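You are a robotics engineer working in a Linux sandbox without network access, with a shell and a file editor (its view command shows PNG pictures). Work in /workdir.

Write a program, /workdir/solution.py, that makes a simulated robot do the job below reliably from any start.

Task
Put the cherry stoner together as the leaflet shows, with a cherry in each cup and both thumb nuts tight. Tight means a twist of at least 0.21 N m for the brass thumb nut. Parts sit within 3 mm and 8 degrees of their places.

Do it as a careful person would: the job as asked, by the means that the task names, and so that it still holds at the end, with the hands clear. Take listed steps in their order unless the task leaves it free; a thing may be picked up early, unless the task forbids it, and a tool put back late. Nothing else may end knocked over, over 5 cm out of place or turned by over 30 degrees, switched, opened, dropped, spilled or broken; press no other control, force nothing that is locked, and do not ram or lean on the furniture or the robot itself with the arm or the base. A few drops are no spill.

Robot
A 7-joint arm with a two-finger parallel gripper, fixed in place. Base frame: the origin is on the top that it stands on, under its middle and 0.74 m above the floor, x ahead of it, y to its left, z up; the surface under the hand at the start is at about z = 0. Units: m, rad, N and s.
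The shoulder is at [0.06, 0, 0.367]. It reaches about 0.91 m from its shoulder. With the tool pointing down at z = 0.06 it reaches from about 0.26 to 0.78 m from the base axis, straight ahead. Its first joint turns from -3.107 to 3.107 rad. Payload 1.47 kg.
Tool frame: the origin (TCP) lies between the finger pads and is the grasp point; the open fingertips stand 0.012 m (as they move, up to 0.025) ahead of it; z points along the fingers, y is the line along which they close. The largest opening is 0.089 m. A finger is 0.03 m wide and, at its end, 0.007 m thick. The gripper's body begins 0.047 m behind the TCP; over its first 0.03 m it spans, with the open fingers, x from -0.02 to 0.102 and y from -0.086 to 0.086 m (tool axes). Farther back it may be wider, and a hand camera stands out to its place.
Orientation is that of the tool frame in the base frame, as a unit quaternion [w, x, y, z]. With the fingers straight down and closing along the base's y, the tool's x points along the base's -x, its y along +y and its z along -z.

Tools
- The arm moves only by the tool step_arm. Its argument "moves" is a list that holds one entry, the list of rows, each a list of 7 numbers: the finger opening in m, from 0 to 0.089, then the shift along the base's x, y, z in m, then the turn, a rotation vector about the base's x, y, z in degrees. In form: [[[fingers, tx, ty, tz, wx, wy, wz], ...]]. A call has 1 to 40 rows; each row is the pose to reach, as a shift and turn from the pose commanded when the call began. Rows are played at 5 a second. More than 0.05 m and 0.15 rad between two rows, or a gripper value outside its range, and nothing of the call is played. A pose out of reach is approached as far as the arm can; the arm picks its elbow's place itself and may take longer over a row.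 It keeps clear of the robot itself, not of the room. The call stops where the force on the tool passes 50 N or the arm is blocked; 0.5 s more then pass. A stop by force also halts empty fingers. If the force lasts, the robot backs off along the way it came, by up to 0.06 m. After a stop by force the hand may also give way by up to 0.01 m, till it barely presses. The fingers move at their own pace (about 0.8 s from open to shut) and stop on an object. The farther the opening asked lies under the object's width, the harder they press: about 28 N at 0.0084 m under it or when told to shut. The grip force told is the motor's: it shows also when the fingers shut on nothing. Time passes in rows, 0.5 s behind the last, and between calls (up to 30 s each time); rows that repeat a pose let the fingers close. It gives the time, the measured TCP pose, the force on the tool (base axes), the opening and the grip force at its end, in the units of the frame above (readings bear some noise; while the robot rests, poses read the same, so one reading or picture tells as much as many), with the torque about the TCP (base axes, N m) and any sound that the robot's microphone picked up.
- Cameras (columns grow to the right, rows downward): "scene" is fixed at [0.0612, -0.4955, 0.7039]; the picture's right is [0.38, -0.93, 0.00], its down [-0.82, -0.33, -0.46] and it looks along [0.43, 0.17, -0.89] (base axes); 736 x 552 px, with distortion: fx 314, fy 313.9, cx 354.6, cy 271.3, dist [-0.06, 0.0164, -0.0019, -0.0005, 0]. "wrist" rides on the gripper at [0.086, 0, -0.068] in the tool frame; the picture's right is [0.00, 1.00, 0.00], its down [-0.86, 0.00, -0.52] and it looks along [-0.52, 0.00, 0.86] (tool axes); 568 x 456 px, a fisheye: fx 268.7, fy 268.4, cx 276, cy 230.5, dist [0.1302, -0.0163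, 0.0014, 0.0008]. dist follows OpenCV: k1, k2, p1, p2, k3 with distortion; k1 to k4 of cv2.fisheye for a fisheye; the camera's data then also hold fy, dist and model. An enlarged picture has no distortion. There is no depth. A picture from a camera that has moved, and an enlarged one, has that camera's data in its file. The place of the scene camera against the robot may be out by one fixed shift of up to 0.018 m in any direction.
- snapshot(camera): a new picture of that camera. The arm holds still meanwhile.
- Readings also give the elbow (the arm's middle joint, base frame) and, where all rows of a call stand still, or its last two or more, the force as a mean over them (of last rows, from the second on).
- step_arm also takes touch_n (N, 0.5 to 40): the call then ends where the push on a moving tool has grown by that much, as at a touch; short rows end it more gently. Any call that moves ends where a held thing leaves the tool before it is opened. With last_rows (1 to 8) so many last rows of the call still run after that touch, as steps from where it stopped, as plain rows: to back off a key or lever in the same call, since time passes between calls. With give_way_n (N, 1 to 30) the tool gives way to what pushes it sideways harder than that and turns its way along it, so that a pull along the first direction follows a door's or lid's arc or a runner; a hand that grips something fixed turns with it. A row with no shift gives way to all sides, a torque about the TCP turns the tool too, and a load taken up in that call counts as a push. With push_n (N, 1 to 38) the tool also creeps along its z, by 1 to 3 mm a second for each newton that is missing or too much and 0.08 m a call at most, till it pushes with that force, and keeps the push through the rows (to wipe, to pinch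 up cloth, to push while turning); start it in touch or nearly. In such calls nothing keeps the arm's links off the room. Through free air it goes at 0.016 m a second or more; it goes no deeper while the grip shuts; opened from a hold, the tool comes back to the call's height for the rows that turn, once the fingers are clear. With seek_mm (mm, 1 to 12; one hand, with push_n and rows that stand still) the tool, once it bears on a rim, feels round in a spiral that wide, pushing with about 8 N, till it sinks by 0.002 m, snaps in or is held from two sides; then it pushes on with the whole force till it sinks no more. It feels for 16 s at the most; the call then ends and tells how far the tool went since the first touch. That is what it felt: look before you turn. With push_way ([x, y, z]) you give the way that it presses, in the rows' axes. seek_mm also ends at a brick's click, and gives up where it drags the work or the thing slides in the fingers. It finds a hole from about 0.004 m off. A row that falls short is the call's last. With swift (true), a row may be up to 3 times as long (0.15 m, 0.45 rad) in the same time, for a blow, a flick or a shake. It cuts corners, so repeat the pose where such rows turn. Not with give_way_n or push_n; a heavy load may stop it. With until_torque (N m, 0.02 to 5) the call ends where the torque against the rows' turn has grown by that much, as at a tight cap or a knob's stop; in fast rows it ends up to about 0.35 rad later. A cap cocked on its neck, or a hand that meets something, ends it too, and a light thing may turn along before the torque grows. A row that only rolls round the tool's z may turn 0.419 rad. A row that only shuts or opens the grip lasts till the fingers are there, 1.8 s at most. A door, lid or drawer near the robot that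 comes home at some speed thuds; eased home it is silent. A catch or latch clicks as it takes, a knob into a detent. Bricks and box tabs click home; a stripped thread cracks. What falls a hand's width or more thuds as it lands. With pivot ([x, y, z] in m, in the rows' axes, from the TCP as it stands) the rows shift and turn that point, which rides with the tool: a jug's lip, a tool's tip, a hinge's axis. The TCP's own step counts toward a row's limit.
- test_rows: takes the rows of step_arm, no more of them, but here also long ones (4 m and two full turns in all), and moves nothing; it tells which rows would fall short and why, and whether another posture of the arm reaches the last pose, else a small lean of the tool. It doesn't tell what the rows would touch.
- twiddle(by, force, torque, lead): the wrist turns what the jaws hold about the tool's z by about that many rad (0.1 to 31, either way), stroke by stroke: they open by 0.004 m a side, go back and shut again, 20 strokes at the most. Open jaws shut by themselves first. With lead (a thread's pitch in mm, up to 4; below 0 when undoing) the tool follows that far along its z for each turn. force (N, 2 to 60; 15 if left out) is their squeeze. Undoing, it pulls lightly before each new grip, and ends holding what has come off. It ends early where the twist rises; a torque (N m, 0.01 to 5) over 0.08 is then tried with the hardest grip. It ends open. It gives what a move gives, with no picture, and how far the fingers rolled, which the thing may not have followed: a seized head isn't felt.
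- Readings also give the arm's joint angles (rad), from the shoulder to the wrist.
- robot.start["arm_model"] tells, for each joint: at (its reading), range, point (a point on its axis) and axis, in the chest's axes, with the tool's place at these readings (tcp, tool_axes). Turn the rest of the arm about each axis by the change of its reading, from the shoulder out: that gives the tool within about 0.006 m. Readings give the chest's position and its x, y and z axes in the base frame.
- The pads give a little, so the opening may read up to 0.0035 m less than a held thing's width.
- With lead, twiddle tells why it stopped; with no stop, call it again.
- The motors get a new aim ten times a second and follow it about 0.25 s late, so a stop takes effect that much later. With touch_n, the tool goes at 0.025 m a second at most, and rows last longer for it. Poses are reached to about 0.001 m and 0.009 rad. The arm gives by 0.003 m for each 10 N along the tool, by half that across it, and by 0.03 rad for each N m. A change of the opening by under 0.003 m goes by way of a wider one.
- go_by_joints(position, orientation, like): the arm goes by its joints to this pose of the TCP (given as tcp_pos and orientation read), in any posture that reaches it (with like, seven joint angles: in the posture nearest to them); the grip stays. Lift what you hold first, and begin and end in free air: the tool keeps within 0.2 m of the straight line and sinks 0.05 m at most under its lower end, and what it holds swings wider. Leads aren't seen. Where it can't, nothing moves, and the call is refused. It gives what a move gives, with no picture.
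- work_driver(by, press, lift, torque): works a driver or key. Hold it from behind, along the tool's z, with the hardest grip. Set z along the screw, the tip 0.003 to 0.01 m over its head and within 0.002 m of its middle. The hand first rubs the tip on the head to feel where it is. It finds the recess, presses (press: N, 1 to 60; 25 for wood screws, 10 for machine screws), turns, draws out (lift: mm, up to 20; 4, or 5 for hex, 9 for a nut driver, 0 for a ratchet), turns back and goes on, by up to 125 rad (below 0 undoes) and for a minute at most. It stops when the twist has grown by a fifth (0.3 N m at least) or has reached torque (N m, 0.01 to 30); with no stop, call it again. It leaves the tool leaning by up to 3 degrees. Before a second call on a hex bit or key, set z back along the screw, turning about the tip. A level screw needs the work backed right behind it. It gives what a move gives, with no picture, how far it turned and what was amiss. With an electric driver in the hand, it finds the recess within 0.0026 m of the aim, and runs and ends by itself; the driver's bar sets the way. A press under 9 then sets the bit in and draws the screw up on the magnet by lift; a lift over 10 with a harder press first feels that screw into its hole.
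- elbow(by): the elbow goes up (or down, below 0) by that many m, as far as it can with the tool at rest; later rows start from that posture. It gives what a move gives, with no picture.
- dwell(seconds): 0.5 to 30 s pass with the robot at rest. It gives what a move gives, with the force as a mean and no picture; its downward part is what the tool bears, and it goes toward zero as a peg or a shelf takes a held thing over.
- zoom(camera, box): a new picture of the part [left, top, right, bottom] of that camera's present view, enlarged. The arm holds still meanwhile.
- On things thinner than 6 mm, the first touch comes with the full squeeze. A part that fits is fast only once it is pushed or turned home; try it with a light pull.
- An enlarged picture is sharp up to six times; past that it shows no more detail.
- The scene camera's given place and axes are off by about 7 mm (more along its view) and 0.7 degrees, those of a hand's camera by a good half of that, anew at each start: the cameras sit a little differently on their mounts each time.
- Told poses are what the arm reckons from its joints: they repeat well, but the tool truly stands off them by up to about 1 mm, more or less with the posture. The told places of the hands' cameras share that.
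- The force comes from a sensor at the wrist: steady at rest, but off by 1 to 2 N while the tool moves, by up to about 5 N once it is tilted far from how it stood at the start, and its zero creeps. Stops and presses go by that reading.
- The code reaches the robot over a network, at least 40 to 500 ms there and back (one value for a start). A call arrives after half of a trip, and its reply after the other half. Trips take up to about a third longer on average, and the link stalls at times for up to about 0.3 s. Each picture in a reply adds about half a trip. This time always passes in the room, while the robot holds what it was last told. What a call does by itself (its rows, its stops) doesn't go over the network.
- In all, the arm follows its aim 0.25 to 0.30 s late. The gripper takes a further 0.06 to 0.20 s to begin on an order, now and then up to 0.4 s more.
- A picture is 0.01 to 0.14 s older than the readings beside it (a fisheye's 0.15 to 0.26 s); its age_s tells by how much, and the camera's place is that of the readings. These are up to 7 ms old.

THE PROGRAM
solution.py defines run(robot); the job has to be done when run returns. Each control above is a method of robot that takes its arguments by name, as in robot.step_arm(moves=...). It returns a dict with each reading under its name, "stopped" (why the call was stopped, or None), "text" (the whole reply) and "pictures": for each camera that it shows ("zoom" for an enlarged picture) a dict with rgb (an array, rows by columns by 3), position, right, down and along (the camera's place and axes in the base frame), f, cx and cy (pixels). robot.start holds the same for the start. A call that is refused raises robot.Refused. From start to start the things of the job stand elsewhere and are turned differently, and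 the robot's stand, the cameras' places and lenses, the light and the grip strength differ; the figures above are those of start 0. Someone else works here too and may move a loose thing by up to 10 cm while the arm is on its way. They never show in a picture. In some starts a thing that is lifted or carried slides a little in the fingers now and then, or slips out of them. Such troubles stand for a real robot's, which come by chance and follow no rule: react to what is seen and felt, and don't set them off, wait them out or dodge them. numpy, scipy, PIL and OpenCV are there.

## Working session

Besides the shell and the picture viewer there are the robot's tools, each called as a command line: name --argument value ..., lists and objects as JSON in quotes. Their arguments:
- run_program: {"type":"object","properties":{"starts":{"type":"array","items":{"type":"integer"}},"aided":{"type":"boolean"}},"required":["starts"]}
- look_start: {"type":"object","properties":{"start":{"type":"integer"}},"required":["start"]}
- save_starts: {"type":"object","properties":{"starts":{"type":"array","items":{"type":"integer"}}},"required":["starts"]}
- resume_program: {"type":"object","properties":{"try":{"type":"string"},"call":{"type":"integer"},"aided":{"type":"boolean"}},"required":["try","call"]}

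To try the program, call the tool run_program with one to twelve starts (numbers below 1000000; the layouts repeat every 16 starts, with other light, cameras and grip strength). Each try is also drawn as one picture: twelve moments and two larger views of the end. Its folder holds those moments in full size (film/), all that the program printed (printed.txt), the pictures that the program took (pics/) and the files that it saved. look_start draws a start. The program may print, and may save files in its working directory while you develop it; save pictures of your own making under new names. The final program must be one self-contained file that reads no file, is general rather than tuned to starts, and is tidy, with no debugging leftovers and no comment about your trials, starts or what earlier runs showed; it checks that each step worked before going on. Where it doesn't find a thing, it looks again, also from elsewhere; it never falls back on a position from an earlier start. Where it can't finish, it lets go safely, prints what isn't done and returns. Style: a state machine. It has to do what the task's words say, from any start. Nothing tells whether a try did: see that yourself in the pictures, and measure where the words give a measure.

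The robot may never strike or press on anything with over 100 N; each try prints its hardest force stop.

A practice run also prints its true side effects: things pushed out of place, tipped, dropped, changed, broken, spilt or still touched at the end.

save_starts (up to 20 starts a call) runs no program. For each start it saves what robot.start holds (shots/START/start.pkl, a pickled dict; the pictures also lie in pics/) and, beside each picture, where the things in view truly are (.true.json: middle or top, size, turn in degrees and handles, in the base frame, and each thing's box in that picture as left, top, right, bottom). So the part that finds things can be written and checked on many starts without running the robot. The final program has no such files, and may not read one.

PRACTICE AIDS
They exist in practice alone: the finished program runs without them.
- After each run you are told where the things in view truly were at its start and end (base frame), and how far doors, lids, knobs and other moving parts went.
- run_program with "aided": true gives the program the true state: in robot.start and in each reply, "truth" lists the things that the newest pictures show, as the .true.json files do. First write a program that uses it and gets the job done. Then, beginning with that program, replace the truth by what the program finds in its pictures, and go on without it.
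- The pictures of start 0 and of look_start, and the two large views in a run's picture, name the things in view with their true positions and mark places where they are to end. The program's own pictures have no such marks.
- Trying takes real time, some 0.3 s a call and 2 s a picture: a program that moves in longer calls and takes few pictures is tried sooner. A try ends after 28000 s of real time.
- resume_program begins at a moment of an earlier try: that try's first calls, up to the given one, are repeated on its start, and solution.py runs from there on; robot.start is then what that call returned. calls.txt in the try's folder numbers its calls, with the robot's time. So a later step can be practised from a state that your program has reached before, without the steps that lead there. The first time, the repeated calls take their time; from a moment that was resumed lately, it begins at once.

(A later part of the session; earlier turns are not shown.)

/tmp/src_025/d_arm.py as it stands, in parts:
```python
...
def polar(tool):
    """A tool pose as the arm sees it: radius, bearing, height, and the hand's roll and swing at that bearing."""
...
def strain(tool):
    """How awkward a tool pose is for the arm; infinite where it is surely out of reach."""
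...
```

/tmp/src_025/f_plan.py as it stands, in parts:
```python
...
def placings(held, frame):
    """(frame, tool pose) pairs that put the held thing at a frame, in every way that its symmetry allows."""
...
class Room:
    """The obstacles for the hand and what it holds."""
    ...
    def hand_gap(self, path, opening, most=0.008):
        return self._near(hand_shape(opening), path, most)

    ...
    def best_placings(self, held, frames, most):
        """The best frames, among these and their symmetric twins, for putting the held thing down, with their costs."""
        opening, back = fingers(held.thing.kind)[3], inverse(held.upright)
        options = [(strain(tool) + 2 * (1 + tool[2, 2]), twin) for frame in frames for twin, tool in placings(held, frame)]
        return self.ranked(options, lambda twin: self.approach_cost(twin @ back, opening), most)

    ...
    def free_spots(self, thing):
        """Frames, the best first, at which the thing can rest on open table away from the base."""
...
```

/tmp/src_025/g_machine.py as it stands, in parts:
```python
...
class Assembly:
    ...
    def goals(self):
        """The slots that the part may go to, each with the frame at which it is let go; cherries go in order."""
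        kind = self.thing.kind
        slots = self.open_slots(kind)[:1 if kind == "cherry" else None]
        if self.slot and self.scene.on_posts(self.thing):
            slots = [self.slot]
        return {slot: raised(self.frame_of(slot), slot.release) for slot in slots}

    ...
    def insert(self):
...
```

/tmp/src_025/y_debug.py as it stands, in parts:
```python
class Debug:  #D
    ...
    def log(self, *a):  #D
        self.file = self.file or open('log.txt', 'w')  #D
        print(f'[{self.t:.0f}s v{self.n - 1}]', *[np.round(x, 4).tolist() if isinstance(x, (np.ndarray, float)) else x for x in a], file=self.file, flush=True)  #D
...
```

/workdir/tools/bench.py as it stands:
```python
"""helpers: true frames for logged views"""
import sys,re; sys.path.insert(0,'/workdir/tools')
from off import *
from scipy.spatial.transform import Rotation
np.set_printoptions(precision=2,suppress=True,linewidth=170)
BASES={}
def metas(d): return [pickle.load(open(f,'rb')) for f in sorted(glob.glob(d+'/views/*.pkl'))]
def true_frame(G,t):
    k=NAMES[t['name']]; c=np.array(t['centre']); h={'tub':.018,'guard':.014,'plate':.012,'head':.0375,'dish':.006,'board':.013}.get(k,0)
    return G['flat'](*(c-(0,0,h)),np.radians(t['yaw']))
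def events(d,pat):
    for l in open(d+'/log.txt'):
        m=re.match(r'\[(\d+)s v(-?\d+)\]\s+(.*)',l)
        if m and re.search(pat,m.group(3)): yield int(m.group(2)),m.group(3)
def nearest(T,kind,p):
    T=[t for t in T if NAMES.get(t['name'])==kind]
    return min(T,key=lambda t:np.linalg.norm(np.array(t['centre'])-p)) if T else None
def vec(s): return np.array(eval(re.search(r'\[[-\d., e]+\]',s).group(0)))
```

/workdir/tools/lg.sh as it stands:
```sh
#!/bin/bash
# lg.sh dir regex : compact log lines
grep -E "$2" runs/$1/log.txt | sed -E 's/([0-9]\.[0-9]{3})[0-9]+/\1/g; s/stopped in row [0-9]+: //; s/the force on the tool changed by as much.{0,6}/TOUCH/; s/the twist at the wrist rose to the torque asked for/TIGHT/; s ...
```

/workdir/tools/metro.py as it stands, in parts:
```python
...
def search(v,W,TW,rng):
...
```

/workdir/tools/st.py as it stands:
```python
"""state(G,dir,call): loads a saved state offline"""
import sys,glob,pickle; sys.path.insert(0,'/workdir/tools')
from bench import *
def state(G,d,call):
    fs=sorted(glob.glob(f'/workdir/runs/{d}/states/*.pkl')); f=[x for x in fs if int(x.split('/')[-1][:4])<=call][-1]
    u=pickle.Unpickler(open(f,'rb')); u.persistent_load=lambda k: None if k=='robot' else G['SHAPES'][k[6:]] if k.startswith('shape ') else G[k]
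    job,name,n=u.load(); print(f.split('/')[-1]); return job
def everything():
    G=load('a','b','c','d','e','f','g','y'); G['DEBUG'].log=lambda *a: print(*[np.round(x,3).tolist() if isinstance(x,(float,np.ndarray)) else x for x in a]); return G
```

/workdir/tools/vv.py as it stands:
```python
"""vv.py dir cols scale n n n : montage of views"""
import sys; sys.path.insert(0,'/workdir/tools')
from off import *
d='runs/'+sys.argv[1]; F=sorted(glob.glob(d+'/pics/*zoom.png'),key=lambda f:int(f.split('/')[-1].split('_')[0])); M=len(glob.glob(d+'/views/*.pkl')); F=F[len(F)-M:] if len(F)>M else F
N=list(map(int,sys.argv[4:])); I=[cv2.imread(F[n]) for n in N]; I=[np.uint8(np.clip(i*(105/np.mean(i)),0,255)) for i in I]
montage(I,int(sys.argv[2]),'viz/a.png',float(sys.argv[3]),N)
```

```bash
cd /workdir && cat > /tmp/t14.py <<'EOF'
import glob,numpy as np,collections
R=[]
for d in glob.glob('runs/026_start*'):
    L=[l.split() for l in open(d+'/log.txt') if ' C ' in l]
    for a,b in zip([None]+L,L):
        if a is None or a[3]!=b[3]: continue
        gap0,f0=float(a[8]),float(a[9]); 
        if f0<0.6 or f0>8 or gap0>24: continue
        X,aim,gap,f=int(b[5]),float(b[6]),float(b[8]),float(b[9]); w=gap0+f0*0.17
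        R.append((X,w-aim,b[11]=='1' or f>8, gap+f*0.17-w,f,float(b[10]),int(d[-3:])))
R=np.array(R,float); print(len(R))
for lo,hi in ((0,1.1),(1.1,1.6),(1.6,2.1),(2.1,2.5),(2.5,4)):
    m=(R[:,1]>=lo)&(R[:,1]<hi); print(lo,hi,m.sum(),'flag',R[m,2].mean().round(3),'dent',(R[m,3]<-0.7).mean().round(3),'F',R[m,4].mean().round(1),R[m&(R[:,4]<8),4].max(), [(X,int((m&(R[:,0]==X)).sum()),int(R[m&(R[:,0]==X),2].sum())) for X in (27,31,40)])
for s in np.unique(R[:,6]): m=R[:,6]==s; print(s,m.sum(),R[m,2].sum())
print(R[R[:,2]>0][:,[0,1,3,4,5]].round(1).tolist())
EOF
python /tmp/t14.py; grep -B3 -A3 'left the tool' runs/026_start177/trace.txt | head -30 | cut -c1-250
```

```text
448
0 1.1 97 flag 0.093 dent 0.052 F 1.5 2.6 [(27, 24, 1), (31, 31, 1), (40, 42, 7)]
1.1 1.6 130 flag 0.123 dent 0.069 F 1.9 3.4 [(27, 56, 8), (31, 33, 3), (40, 41, 5)]
1.6 2.1 100 flag 0.16 dent 0.1 F 2.4 4.9 [(27, 39, 2), (31, 32, 8), (40, 29, 6)]
2.1 2.5 52 flag 0.0 dent 0.0 F 3.6 6.0 [(27, 19, 0), (31, 19, 0), (40, 14, 0)]
2.5 4 69 flag 0.0 dent 0.014 F 3.8 6.0 [(27, 23, 0), (31, 27, 0), (40, 19, 0)]
160.0 45 1.0
161.0 36 1.0
163.0 52 4.0
176.0 36 8.0
177.0 42 9.0
179.0 53 2.0
192.0 40 3.0
193.0 50 5.0
195.0 52 2.0
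208.0 42 6.0
[[40.0, 1.9, -0.3, 2.3, 2.7], [27.0, 0.9, -0.6, 0.4, 2.2], [40.0, 1.0, -0.5, 1.0, 2.4], [40.0, 1.4, -0.5, 1.7, 2.5], [40.0, 0.9, -1.2, 0.1, 2.4], [40.0, 0.8, -1.0, 0.1, 2.5], [31.0, 1.4, -0.1, 1.8, 2.0], [31.0, 2.0, -1.4, 1.2, 2.3], [27.0, 1.4, -0.8, 0.4, 2.5], [40.0, 1.9, -0.7, 0.8, 2.9], [40.0, 1.8, -1.1, 1.5, 2.3], [31.0, 1.9, -1.0, 0.7, 2.2], [31.0, 1.8, -0.1, 2.2, 2.3], [27.0, 1.4, -1.6, 0.2, 2.2], [27.0, 1.8, -1.3, 0.0, 2.1], [40.0, 0.9, -0.7, 0.7, 2.1], [31.0, 1.5, -0.1, 2.6, 2.1], [40.0, 0.9, 1.1, 18.7, 2.1], [27.0, 1.4, -0.4, 1.1, 2.0], [40.0, 1.9, -1.7, 0.4, 2.3], [40.0, 1.5, -0.5, 2.0, 2.8], [27.0, 1.4, -1.1, 0.1, 2.1], [40.0, 1.0, -1.0, 1.0, 2.3], [27.0, 1.5, -0.7, 1.7, 2.2], [40.0, 1.4, -1.6, 0.0, 2.3], [31.0, 1.4, -1.5, 0.1, 2.2], [27.0, 1.4, -1.2, 0.7, 2.2], [27.0, 1.9, -1.2, 1.4, 2.3], [40.0, 1.5, 0.2, 2.6, 2.4], [27.0, 1.4, -1.2, 0.1, 2.3], [40.0, 1.0, -0.7, 0.9, 2.4], [31.0, 2.0, -0.8, 1.0, 2.2], [40.0, 1.4, -1.8, 0.0, 2.2], [31.0, 1.9, -0.5, 1.7, 2.4], [31.0, 1.9, -0.3, 2.0, 2.1], [40.0, 1.9, -0.1, 1.4, 2.3], [31.0, 1.9, -1.8, 0.1, 2.4], [31.0, 1.9, -1.2, 1.6, 2.3], [40.0, 1.9, -1.1, 1.6, 2.9], [27.0, 1.4, 2.0, 0.7, 2.0], [31.0, 0.9, -0.3, 1.0, 2.1]]
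8 step_arm 1 [40.0,0.0,0.0,0.0,0.0,0.0,0.0]  -> 13s [335.7,-69.4,32.0] F[0.1,-0.1,0.1] T[0.01,0.02,0.01] gap 40.5 0.0N  
9 step_arm 3 [20.8,0.0,0.0,0.0,0.0,0.0,0.0]  -> 15s [335.6,-69.5,32.0] F[-0.1,-0.2,0.2] T[0.01,-0.01,0.01] gap 22.8 4.8N  
10 step_arm 1 [31.0,0.0,0.0,0.0,0.0,0.0,0.0]  -> 16s [336.4,-68.6,31.7] F[0.0,0.0,0.2] T[0.01,0.0,0.0] gap 30.8 0.0N  
11 step_arm 3 [21.6,0.0,0.0,0.0,0.0,0.0,0.0]  -> 18s [336.2,-68.6,31.5] F[-0.2,0.0,-0.1] T[0.0,-0.03,0.0] gap 22.0 1.2N stopped in row 3: the held thing left the tool; the commanded pose is now the measured one 
12 step_arm 1 [27.0,0.0,0.0,0.0,0.0,0.0,0.0]  -> 20s [336.2,-68.6,31.4] F[0.2,-0.3,0.0] T[0.05,0.03,0.0] gap 26.7 0.2N  
13 step_arm 3 [19.8,0.0,0.0,0.0,0.0,0.0,0.0]  -> 21s [336.2,-68.6,31.3] F[0.0,-0.3,-0.2] T[0.04,0.01,0.0] gap 21.6 3.0N  
14 step_arm 1 [31.0,0.0,0.0,0.0,0.0,0.0,0.0]  -> 22s [336.2,-68.6,31.3] F[0.3,-0.2,-0.1] T[0.02,0.05,0.0] gap 30.8 0.0N  
--
30 step_arm 2 [31.0,-35.7,-37.5,-0.2,0.3,0.0,5.3]  -> 45s [300.7,-105.8,71.5] F[-0.2,-0.1,-0.2] T[0.03,-0.02,0.0] gap 30.4 0.1N  
31 step_arm 5 [31.0,0.3,0.8,-39.6,-0.4,0.2,0.2] {'touch_n': 4} -> 47s [301.2,-104.9,32.6] F[0.0,0.2,-0.3] T[-0.03,0.0,0.0] gap 30.4 0.0N  
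32 step_arm 1 [27.0,0.0,0.0,0.0,0.0,0.0,0.0]  -> 49s [301.0,-105.1,32.1] F[0.0,0.0,0.2] T[0.0,0.01,0.0] gap 26.5 0.1N  
33 step_arm 3 [21.3,0.0,0.0,0.0,0.0,0.0,0.0]  -> 51s [301.1,-105.1,32.1] F[0.0,0.0,-0.1] T[0.0,-0.01,0.0] gap 21.1 0.3N stopped in row 3: the held thing left the tool; the commanded pose is now the measured one 
34 step_arm 1 [40.0,0.0,0.0,0.0,0.0,0.0,0.0]  -> 52s [301.0,-105.1,32.0] F[0.1,0.0,0.0] T[-0.01,0.01,0.0] gap 40.0 0.2N  
35 step_arm 3 [20.8,0.0,0.0,0.0,0.0,0.0,0.0]  -> 54s [301.0,-105.1,32.0] F[-0.2,0.0,0.1] T[0.0,-0.02,0.0] gap 21.1 0.4N  
36 step_arm 1 [27.0,0.0,0.0,0.0,0.0,0.0,0.0]  -> 55s [301.0,-105.1,32.0] F[-0.1,0.1,0.0] T[-0.01,-0.01,0.0] gap 27.2 0.1N  
--
42 step_arm 1 [31.0,0.0,0.0,0.0,0.0,0.0,0.0]  -> 64s [301.0,-105.0,31.7] F[0.0,-0.1,-0.1] T[0.01,-0.01,0.0] gap 30.4 0.1N  
43 step_arm 3 [19.7,0.0,0.0,0.0,0.0,0.0,0.0]  -> 66s [301.0,-105.0,31.7] F[0.1,0.1,-0.1] T[0.0,0.01,0.0] gap 20.9 2.3N  
44 step_arm 1 [27.0,0.0,0.0,0.0,0.0,0.0,0.0]  -> 67s [301.0,-105.0,31.7] F[0.2,-0.2,-0.1] T[0.05,0.02,0.0] gap 27.2 0.0N  
45 step_arm 3 [19.9,0.0,0.0,0.0,0.0,0.0,0.0]  -> 70s [301.1,-105.0,31.6] F[0.0,0.0,-0.2] T[0.01,-0.01,0.0] gap 20.4 0.4N stopped in row 3: the held thing left the tool; the commanded pose is now the measured one 
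46 step_arm 1 [27.0,0.0,0.0,0.0,0.0,0.0,0.0]  -> 71s [301.1,-105.0,31.6] F[-0.1,0.0,-0.1] T[0.0,-0.01,0.0] gap 27.2 0.1N  
47 step_arm 3 [18.4,0.0,0.0,0.0,0.0,0.0,0.0]  -> 73s [301.1,-105.0,31.6] F[0.0,0.3,0.0] T[-0.04,-0.01,0.01] gap 20.0 2.2N  
48 step_arm 1 [40.0,0.0,0.0,0.0,0.0,0.0,0.0]  -> 74s [301.1,-105.0,31.6] F[-0.1,0.1,-0.1] T[0.0,-0.01,0.0] gap 39.2 0.1N  
--
60 step_arm 1 [40.0,0.0,0.0,0.0,0.0,0.0,0.0]  -> 92s [266.5,-141.1,32.0] F[0.1,0.0,-0.3] T[0.01,0.0,0.01] gap 39.6 0.1N  
61 step_arm 3 [20.8,0.0,0.0,0.0,0.0,0.0,0.0]  -> 93s [266.5,-141.1,31.9] F[0.2,-0.1,-0.2] T[0.03,0.02,0.0] gap 22.0 2.4N  
62 step_arm 1 [40.0,0.0,0.0,0.0,0.0,0.0,0.0]  -> 95s [266.5,-141.1,31.9] F[0.0,0.2,-0.1] T[-0.02,-0.01,0.0] gap 39.6 0.1N  
63 step_arm 3 [20.5,0.0,0.0,0.0,0.0,0.0,0.0]  -> 98s [266.5,-141.1,31.7] F[0.2,0.0,-0.3] T[0.01,0.02,0.0] gap 21.6 0.8N stopped in row 3: the held thing left the tool; the commanded pose is now the measured one 
64 step_arm 1 [40.0,0.0,0.0,0.0,0.0,0.0,0.0]  -> 99s [266.6,-141.1,31.7] F[0.4,0.2,-0.1] T[0.02,0.01,0.0] gap 40.0 0.0N  
65 step_arm 3 [19.9,0.0,0.0,0.0,0.0,0.0,0.0]  -> 101s [266.4,-140.9,31.2] F[0.2,-0.1,-0.3] T[0.02,0.03,0.0] gap 20.4 1.5N stopped in row 3: the held thing left the tool; the commanded pose is now the measured one 
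```

```bash
cd /workdir
cat > /tmp/t15.py <<'EOF'
import sys,time; sys.path.insert(0,'/workdir/tools')
from st import *
G=everything(); globals().update({k:v for k,v in G.items() if not k.startswith('__')})
job=state(G,'025_start80',368); S=job.scene; th=job.thing
print(job.held.hold.round(4), job.slot.kind, job.arm.tool[:3,3])
R=Room(S,job.held); goals=job.goals()
print(R.best_placings(job.held,goals.values(),8))
for fr,tool in placings(job.held,list(goals.values())[0])[:6]:
    print(polar(tool).round(3), strain(tool), R.hand_gap([tool],0.03))
spots=list(itertools.islice(R.free_spots(th),60)); print(len(spots))
print(R.best_placings(job.held,[spots[0]],2))
for fr,tool in placings(job.held,spots[0])[:2]:
    print(polar(tool).round(3), strain(tool), R.hand_gap([tool],0.03))
EOF
python /tmp/t15.py; python tools/vv.py 025_start80 3 0.8 75 76 77
```

```text
0368_carry.pkl
[[ 0.9   0.43 -0.    0.  ]
 [ 0.43 -0.9  -0.   -0.  ]
 [-0.   -0.   -1.    0.01]
 [ 0.    0.    0.    1.  ]] cherry [ 0.4  -0.2   0.11]
[]
[ 0.4  -0.54  0.08  0.54 -0.    0.  ] 0.05429895959030753 0.0004282911671409633
[ 0.4  -0.55  0.08  0.81 -0.    0.  ] 0.08061536609244287 -0.0003000375048276289
[ 0.4  -0.55  0.08  1.07 -0.    0.  ] 0.10689613788539723 -6.330333488844403e-05
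[ 0.4  -0.55  0.08  1.33 -0.    0.  ] 0.13313449723697343 -0.00010037079798656118
[ 0.4  -0.55  0.08  1.59 -0.    0.  ] 0.15932665832750084 -3.934240401624184e-05
[ 0.4  -0.55  0.08  1.85 -0.    0.  ] 0.18547203172550286 -0.005288556639296865
60
[]
[ 0.3   0.23  0.02 -0.23  0.   -0.  ] 0.022784116539804625 -0.0014141145086152512
[0.3  0.23 0.02 0.04 0.   0.  ] 0.003635603594141889 -0.0014141145086152512
```

View /workdir/viz/a.png

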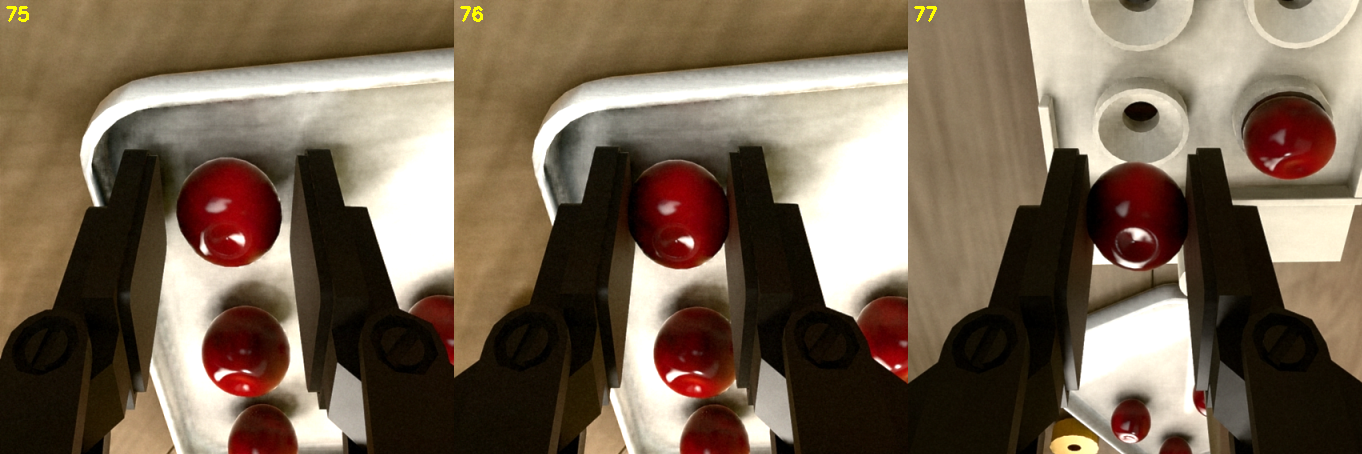

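```bash
cd /workdir && tools/lg.sh 025_start84 'SETBACK|sits|  fit|found|confirm|hold|twiddle|lowered|tipped|seek' 165 | awk '/sits guard|fit guard/{p=1} p' | head -90
```

```text
[936s v162] fit guard [0.56,0.52,0.36,0.51,0.51,0.59,0.5] [0.727,-0.311,-0.0] ERR[1.9,-0.9,-0.0] lean 0.0/0 yaw 0.3
[943s v163] confirm 0.596 [0.551,0.387,-0.0] ERR[2.4,-0.6,-0.0] lean 0.0/0 yaw 0.1
[953s v164] confirm 0.551 [0.620,0.426,-0.0] ERR[3.1,-0.1,-0.0] lean 0.0/0 yaw 0.1
[959s v165] confirm 0.697 [1.430,0.751,-0.0] ERR[2.5,0.6,-0.0] lean 0.0/0 yaw 0.8
[971s v166] hold 66 0.224 0.756 [2.185,-0.858,5.012] [-0.7,-0.2,0.2] ERR[0.7,-0.4,5.1] lean 0.3/1 yaw 0.4 2.8 22.4
[975s v167] hold 66 0.675 0.802 [-2.133,0.525,0.465] [0.4,0.5,-0.4] ERR[2.6,-0.2,1.1] lean 0.1/1 yaw -0.3 2.8 21.2
[985s v167] tipped [0.273,0.944,3.402] [3.2,2.5,1.6] [-0.29,0.08,-0.04] 
[986s v167] lowered [0.273,1.144,0.302] [2.9,2.3,1.2] [-0.25,-0.02,0.0] TOUCH
[995s v169] sits guard True seated 0.473 free 0.728 [-0.715,-0.826,-1.287] 1.982 ERR[0.8,-1.4,-4.3] lean 2.0/4 yaw 0.6
[1003s v171] fit spring [0.58] [0.413,-0.436,0.024] ERR[-2.4,-4.3,-0.1] lean 0.0/0
[1007s v172] confirm 0.568 [0.784,0.371,-0.0] ERR[-1.6,-3.9,-0.1] lean 0.0/0
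[1016s v173] confirm 0.869 [-0.425,1.333,-0.0] ERR[-2.0,-2.6,-0.1] lean 0.0/0
[1022s v174] confirm 0.724 [-0.134,-1.194,-0.0] ERR[-1.1,-1.8,-0.1] lean 0.0/0
[1034s v175] hold 21 0.689 0.792 [-0.268,1.345,-0.001] [-0.3,-12.2,-0.0] ERR[-0.5,-1.0,0.0] lean 0.2/0 15.6 17.0
[1038s v175] lowered [0.839,-0.517,71.601] [0.3,0.9,-0.2] [-0.16,0.03,0.01] TOUCH6
[1063s v175] seek [1.639,-1.017,-4.998] 
[1063s v175] lowered [1.639,-1.017,-4.998] [0.6,1.2,3.5] [-0.09,0.09,0.0] 14.4
[1073s v177] sits spring True seated 0.641 free 0.691 [0.741,-3.409,0.217] 2.327 ERR[1.3,-3.1,-0.1] lean 0.0/0
[1081s v179] fit spring [0.48] [0.083,-0.329,0.024] ERR[-1.8,-2.2,-0.1] lean 0.0/0
[1085s v180] confirm 0.696 [-0.012,-0.760,-0.0] ERR[-1.8,-3.0,-0.1] lean 0.0/0
[1094s v181] confirm 0.753 [-0.064,0.522,-0.0] ERR[-1.9,-2.5,-0.1] lean 0.0/0
[1101s v182] confirm 0.639 [-0.065,0.347,0.0] ERR[0.0,-0.1,-0.1] lean 0.0/1
[1113s v183] hold 21 0.511 0.728 [-7.212,1.258,-0.002] [-0.2,-7.6,-0.0] ERR[-0.1,-1.0,-0.1] lean 0.1/1 15.6 16.5
[1119s v183] lowered [0.684,-0.196,71.399] [-0.1,0.6,-0.6] [-0.11,-0.03,0.01] TOUCH6
[1128s v183] seek [-0.416,1.203,-1.500] it sank and bears again,or is held from two sides
[1128s v183] lowered [-0.416,1.203,-1.500] [-0.1,1.0,0.6] [-0.2,0.0,0.01] it sank and bears again,or is held from t 14.8
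[1138s v185] sits spring False seated 0.603 free 0.705 [-3.357,-2.341,0.414] 1.385 ERR[-1.8,-4.8,0.3] lean 1.4/0
[1138s v185] SETBACK check spring the spring does not sit right [0.254,-0.277,0.308] 
[1145s v187] fit spring [0.61] [0.35,-0.230,0.076] ERR[-2.0,-5.8,-18.1] lean 0.0/0
[1151s v188] confirm 0.840 [-0.368,-0.888,0.0] ERR[-2.3,-6.6,-18.1] lean 0.0/0
[1158s v189] confirm 0.787 [0.401,0.458,-0.0] ERR[-2.9,-6.2,-18.1] lean 0.0/0
[1164s v190] confirm 0.714 [0.090,-0.530,0.0] ERR[-2.9,-5.7,-18.1] lean 0.0/0
[1173s v191] hold 17 0.287 0.629 [-12.953,0.875,0.071] [-0.1,-10.6,0.0] ERR[-4.9,1.5,-17.8] lean 0.0/1 15.2 15.9
[1176s v192] hold 17 0.571 0.714 [-6.588,0.766,-1.191] [0.7,7.3,0.2] ERR[-13.4,4.4,-21.1] lean 0.2/10 15.2 16.0
[1185s v192] lowered [0.395,-0.137,-1.898] [-0.1,1.0,0.0] [-0.18,-0.01,-0.01] 15.2
[1195s v194] sits spring False seated 0.481 free 0.493 [5.095,2.641,-2.052] 15.721 ERR[-11.4,5.5,-12.1] lean 0.0/11
[1195s v194] SETBACK check spring the spring does not sit right [0.254,-0.276,0.308] 
[1209s v198] found spring [0.366,-0.228,0.092] ERR[1.6,4.9,-14.4] lean 5.1/11
[1245s v200] fit spring [0.62] [0.363,-0.240,0.077] ERR[-1.1,-7.4,-29.1] lean 13.5/11
[1252s v201] confirm 0.412 [-0.056,-0.876,-0.0] ERR[-1.2,-8.2,-29.1] lean 13.5/11
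[1258s v201] SETBACK reach spring the hand met something on its way to the spring [0.386,-0.237,0.148] 
[1269s v203] fit spring [0.36] [0.363,-0.241,0.077] ERR[75.8,65.8,70.9] lean 13.5/90
[1269s v203] SETBACK locate spring the spring is not where it was seen [0.263,-0.289,0.298] 
[1284s v207] found spring [0.289,-0.310,0.007] ERR[1.6,-3.2,0.5] lean 90.0/90
[1293s v209] fit spring [0.46] [0.287,-0.309,0.007] ERR[-0.5,-2.4,0.5] lean 90.0/90
[1301s v210] confirm 0.803 [0.911,-0.428,0.0] ERR[0.4,-2.8,0.5] lean 90.0/90
[1308s v211] confirm 0.674 [0.439,-0.216,-0.0] ERR[0.8,-3.1,0.5] lean 90.0/90
[1315s v212] confirm 0.596 [1.817,-0.874,-0.0] ERR[-0.4,-2.9,-0.5] lean 90.0/90
[1332s v213] hold 14 0.495 0.478 [5.916,1.289,-5.947] [-0.4,5.0,0.4] ERR[0.1,-1.3,1.9] lean 179.7/179 14.8 13.8
[1339s v213] lowered [-0.607,0.190,43.07] [0.6,1.6,-0.7] [-0.18,0.1,0.17] TOUCH
[1361s v213] seek [-1.707,-1.909,-3.73] it sank and bears again,or is held from two sides
[1361s v213] lowered [-1.707,-1.909,-3.73] [1.2,1.9,0.4] [-0.14,0.19,0.2] it sank and bears again,or is held from t 14.8
[1373s v215] sits spring True seated 0.661 free 0.588 [-1.519,-1.206,0.096] 3.600 ERR[1.9,-2.3,-0.1] lean 0.0/180
[1381s v217] fit head [0.74,0.69,0.39,0.69,0.68,0.69,0.24] [0.391,-0.027,-0.0] ERR[2.3,-1.9,-0.5] lean 0.0/0 yaw 0.2
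[1385s v218] confirm 1.0 [-1.646,-0.070,-0.0] ERR[0.6,-2.0,-0.5] lean 0.0/0 yaw 0.3
[1394s v219] confirm 0.967 [-0.279,0.44,-0.0] ERR[0.3,-1.5,-0.5] lean 0.0/0 yaw 0.2
[1401s v220] confirm 0.695 [-0.015,-1.693,0.0] ERR[0.3,-1.2,-0.5] lean 0.0/0 yaw 0.2
[1413s v221] hold 27 0.727 0.769 [-0.659,1.387,-0.179] [-0.1,-1.0,0.2] ERR[0.6,-0.6,-0.2] lean 0.2/1 yaw -0.1 57.6 25.3
[1416s v221] lowered [-0.208,0.142,22.695] [0.6,1.5,-2.6] [-0.26,0.08,0.01] TOUCH6
[1420s v221] seek [-1.108,0.542,0.495] it sank and bears again,or is held from two sides
[1421s v221] lowered [-0.808,0.542,0.495] [0.5,1.2,-2.5] [-0.21,0.06,0.0] TOUCH6
[1432s v223] sits head True seated 0.619 free 0.632 [-0.503,-1.669,2.468] 0.317 ERR[-1.2,-1.1,-0.0] lean 0.0/0 yaw 0.6
[1440s v225] fit nut [0.53] [0.235,-0.444,0.007] ERR[0.4,-2.9,-0.5] lean 0.0/0
[1444s v226] confirm 0.298 [-0.692,1.281,0.0] ERR[-0.3,-1.7,-0.5] lean 0.0/0
[1444s v226] SETBACK reach nut the nut does not lie as it did [0.235,-0.444,0.086] 
[1456s v228] fit nut [0.53] [0.235,-0.445,0.007] ERR[0.5,-3.0,-0.5] lean 0.0/0
[1463s v229] confirm 0.920 [1.688,1.338,-0.0] ERR[2.2,-1.7,-0.5] lean 0.0/0
[1472s v230] confirm 0.916 [0.661,0.026,0.0] ERR[2.8,-1.7,-0.5] lean 0.0/0
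[1476s v231] confirm 0.807 [2.036,-0.452,0.0] ERR[2.9,-1.1,-0.5] lean 0.0/0
[1490s v232] hold 38 0.634 0.470 [-3.931,1.794,3.061] [-0.2,-3.0,-0.0] ERR[0.0,-0.6,-0.6] lean 0.0/1 29.2 24.3
[1495s v232] lowered [0.518,-0.567,6.508] [0.2,1.1,0.5] [-0.19,-0.02,0.01] TOUCH2
[1500s v232] seek [-1.081,2.033,-0.591] it sank and bears again,or is held from two sides
[1501s v232] lowered [-1.081,2.033,-0.591] [-0.5,1.2,2.5] [-0.15,0.01,0.03] 29.2
[1564s v232] twiddle 25 0.07 18.326 0.157
[1626s v232] twiddle 25 0.07 15.708 0.154
[1652s v232] twiddle 25 0.07 2.339 the torque asked for 0.153
[1676s v232] twiddle -4.5 0.29 -4.503 0.154
[1684s v234] sits nut True seated 0.524 free 0.539 [-0.713,-0.388,-0.532] 1.426 ERR[1.2,-2.7,-1.0] lean 0.0/0
[1694s v236] fit nut [0.56] [0.599,0.055,0.007] ERR[3.2,-0.4,-0.5] lean 0.0/0
[1698s v237] confirm 0.976 [-1.359,-1.365,0.0] ERR[1.9,-1.7,-0.5] lean 0.0/0
[1707s v238] confirm 0.899 [-0.435,0.061,0.0] ERR[1.4,-1.7,-0.5] lean 0.0/0
[1713s v239] confirm 0.949 [0.513,-2.148,0.0] ERR[1.0,-1.8,-0.5] lean 0.0/0
[1725s v240] hold 42 0.646 0.467 [-0.444,1.771,0.402] [-0.4,-0.7,-0.0] ERR[0.7,-0.1,0.3] lean 0.2/0 28.8 25.3
[1727s v240] lowered [0.089,-0.838,5.405] [-0.4,1.3,0.0] [-0.22,0.06,0.0] TOUCH8
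[1730s v240] seek [-1.110,-0.738,-0.194] it sank and bears again,or is held from two sides
[1731s v240] lowered [-1.110,-0.738,-0.194] [0.2,0.7,0.8] [-0.21,-0.05,0.01] TOUCH8
[1794s v240] twiddle 25 0.29 19.024 0.158
[1855s v240] twiddle 25 0.29 15.708 0.155
[1889s v240] twiddle 25 0.29 3.683 the torque asked for 0.154
[1898s v242] sits nut False seated 0.505 free 0.539 [-0.188,-2.552,0.988] 3.224 ERR[1.5,-2.6,-0.0] lean 0.0/0
```

```bash
cd /workdir && for s in 80 81 83 84 86 87 88 90 92 93 94 95; do echo -n "$s "; tools/lg.sh 025_start$s '\] base' 200; done; cat > /tmp/t16.py <<'EOF'
import re,glob,numpy as np,sys
for d in sorted(glob.glob(sys.argv[1])):
    out=d[-3:]
    for key in ('  fit ','confirm','  hold','  sits'):
        E=[];S=[]
        for l in open(d+'/log.txt'):
            m=re.search(r'ERR\[(.*?)\]',l)
            if key in l and m:
                e=np.array(eval(m.group(1)))
                if np.abs(e).max()<8: E.append(e)
        E=np.array(E); out+=f' |{key.strip()} {np.median(E,0).round(1)} sd {E.std(0).round(1)[:2]}'
    sh=[max(eval(re.search(r'fit \w+ (\[.*?\])',l).group(1))) for l in open(d+'/log.txt') if '  fit ' in l]
    print(out, 'share',np.median(sh))
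EOF
python /tmp/t16.py 'runs/025_start*'
```

```text
80 [40s v8] base 0.768 [0.438,-0.224,-0.0] -0.053 [1.829,2.450,1.137,-5.121,-4.884,5.258]
81 [42s v7] base 0.697 [0.432,0.116,0.0] 45.499 [-2.712,0.388,1.217,5.032,0.586,-4.934]
83 [38s v8] base 0.919 [0.44,-0.225,-0.0] 0.209 [-2.055,-1.549,0.041,3.013,2.788,-0.271]
84 [38s v8] base 0.605 [0.441,-0.226,-0.0] 0.885 [-0.031,-3.418,-7.142,1.715,-4.810,-12.301]
86 [43s v8] base 0.830 [0.470,0.152,-0.0] 45.086 [-0.849,0.325,13.499,-4.325,10.838,5.110]
87 [52s v8] base 0.749 [0.439,-0.174,-0.0] 0.301 [1.561,1.643,1.885,3.210,0.090,-5.131]
88 [39s v8] base 0.878 [0.490,-0.225,-0.0] 0.173 [-0.488,-2.316,-2.493,2.455,4.297,-0.432]
90 [41s v8] base 0.813 [0.489,-0.176,-0.0] -0.421 [0.243,-3.670,-6.544,6.155,-3.147,-3.597]
92 [44s v8] base 0.711 [0.440,-0.174,-0.0] 0.128 [-2.206,2.514,0.264,1.074,5.786,-2.610]
93 [40s v8] base 0.847 [0.540,-0.225,-0.0] 0.205 [1.730,3.753,-8.096,0.930,9.188,2.333]
94 [37s v8] base 0.854 [0.439,-0.225,-0.0] -0.226 [-2.466,0.957,3.605,-2.963,7.528,-2.007]
95 [42s v8] base 0.840 [0.490,-0.175,-0.0] -0.233 [-0.553,-0.237,-0.529,-1.329,-1.250,-3.227]
t80 |fit [-2.1  0.8  0. ] sd [0.5 0.7] |confirm [-1.9  1.6  0. ] sd [1.4 0.7] |hold [-1.4  1.2 -0.1] sd [1.5 0.5] |sits [-1.8  0.6  1.6] sd [0.3 0.3] share 0.59
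t81 |fit [-0.6 -0.1  0. ] sd [1.  1.3] |confirm [-0.6 -1.   0. ] sd [1.3 1.1] |hold [-0.8 -1.6  0.2] sd [0.9 1.1] |sits [-0.6 -0.6  1.2] sd [0.5 0.7] share 0.6
t83 |fit [-0.2 -0.7  0. ] sd [0.5 0.6] |confirm [-0.3 -0.2  0. ] sd [0.7 0.7] |hold [-0.5 -0.1 -0.2] sd [0.8 0.5] |sits [-0.1 -0.6  0. ] sd [0.5 0.4] share 0.66
t84 |fit [ 0.7 -2.6 -0. ] sd [1.6 0.9] |confirm [ 0.8 -1.7  0. ] sd [1.6 1.1] |hold [ 0.4 -0.4  0.2] sd [0.8 0.5] |sits [ 1.2 -2.7 -0.7] sd [1.3 1. ] share 0.54
t86 |fit [0.2 0.  0. ] sd [0.4 0.4] |confirm [0.1 0.1 0. ] sd [0.5 0.5] |hold [-0.4  0.   0.2] sd [0.5 0.6] |sits [0.  0.3 0. ] sd [0.4 0.5] share 0.7
t87 |fit [-0.7  0.4  0. ] sd [0.4 0.3] |confirm [-0.7  0.5  0. ] sd [0.6 0.7] |hold [-0.8  0.1  0. ] sd [0.6 0.6] |sits [-0.5 -0.2  0. ] sd [0.3 0.5] share 0.62
t88 |fit [ 0.7 -0.6  0. ] sd [0.5 0.6] |confirm [ 0.  -0.2  0. ] sd [0.4 0.6] |hold [ 0.1  0.  -0.1] sd [0.5 0.5] |sits [ 0.9 -0.2  0. ] sd [0.3 0.4] share 0.81
t90 |fit [ 0.  -1.8  0. ] sd [0.6 0.8] |confirm [-0.6 -0.2  0. ] sd [0.5 0.9] |hold [-0.9 -1.1  0.1] sd [0.8 0.4] |sits [ 0.3 -1.8  0.1] sd [0.8 0.5] share 0.55
t92 |fit [0.1 0.3 0. ] sd [0.4 0.4] |confirm [0.3 0.  0. ] sd [0.4 0.4] |hold [0.4 0.1 0.1] sd [0.5 0.3] |sits [ 0.2  0.5 -0.7] sd [0.3 0.4] share 0.68
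numpy/_core/fromnumeric.py:3860: RuntimeWarning: Mean of empty slice.
  return _methods._mean(a, axis=axis, dtype=dtype,
numpy/_core/_methods.py:144: RuntimeWarning: invalid value encountered in scalar divide
  ret = ret.dtype.type(ret / rcount)
numpy/_core/_methods.py:222: RuntimeWarning: Degrees of freedom <= 0 for slice
  ret = _var(a, axis=axis, dtype=dtype, out=out, ddof=ddof,
numpy/_core/_methods.py:180: RuntimeWarning: invalid value encountered in divide
  arrmean = um.true_divide(arrmean, div, out=arrmean,
numpy/_core/_methods.py:214: RuntimeWarning: invalid value encountered in scalar divide
  ret = ret.dtype.type(ret / rcount)
Traceback (most recent call last):
  File "/tmp/t16.py", line 11, in <module>
    E=np.array(E); out+=f' |{key.strip()} {np.median(E,0).round(1)} sd {E.std(0).round(1)[:2]}'
                                                                        ~~~~~~~~~~~~~~~~~^^^^
IndexError: invalid index to scalar variable.
```

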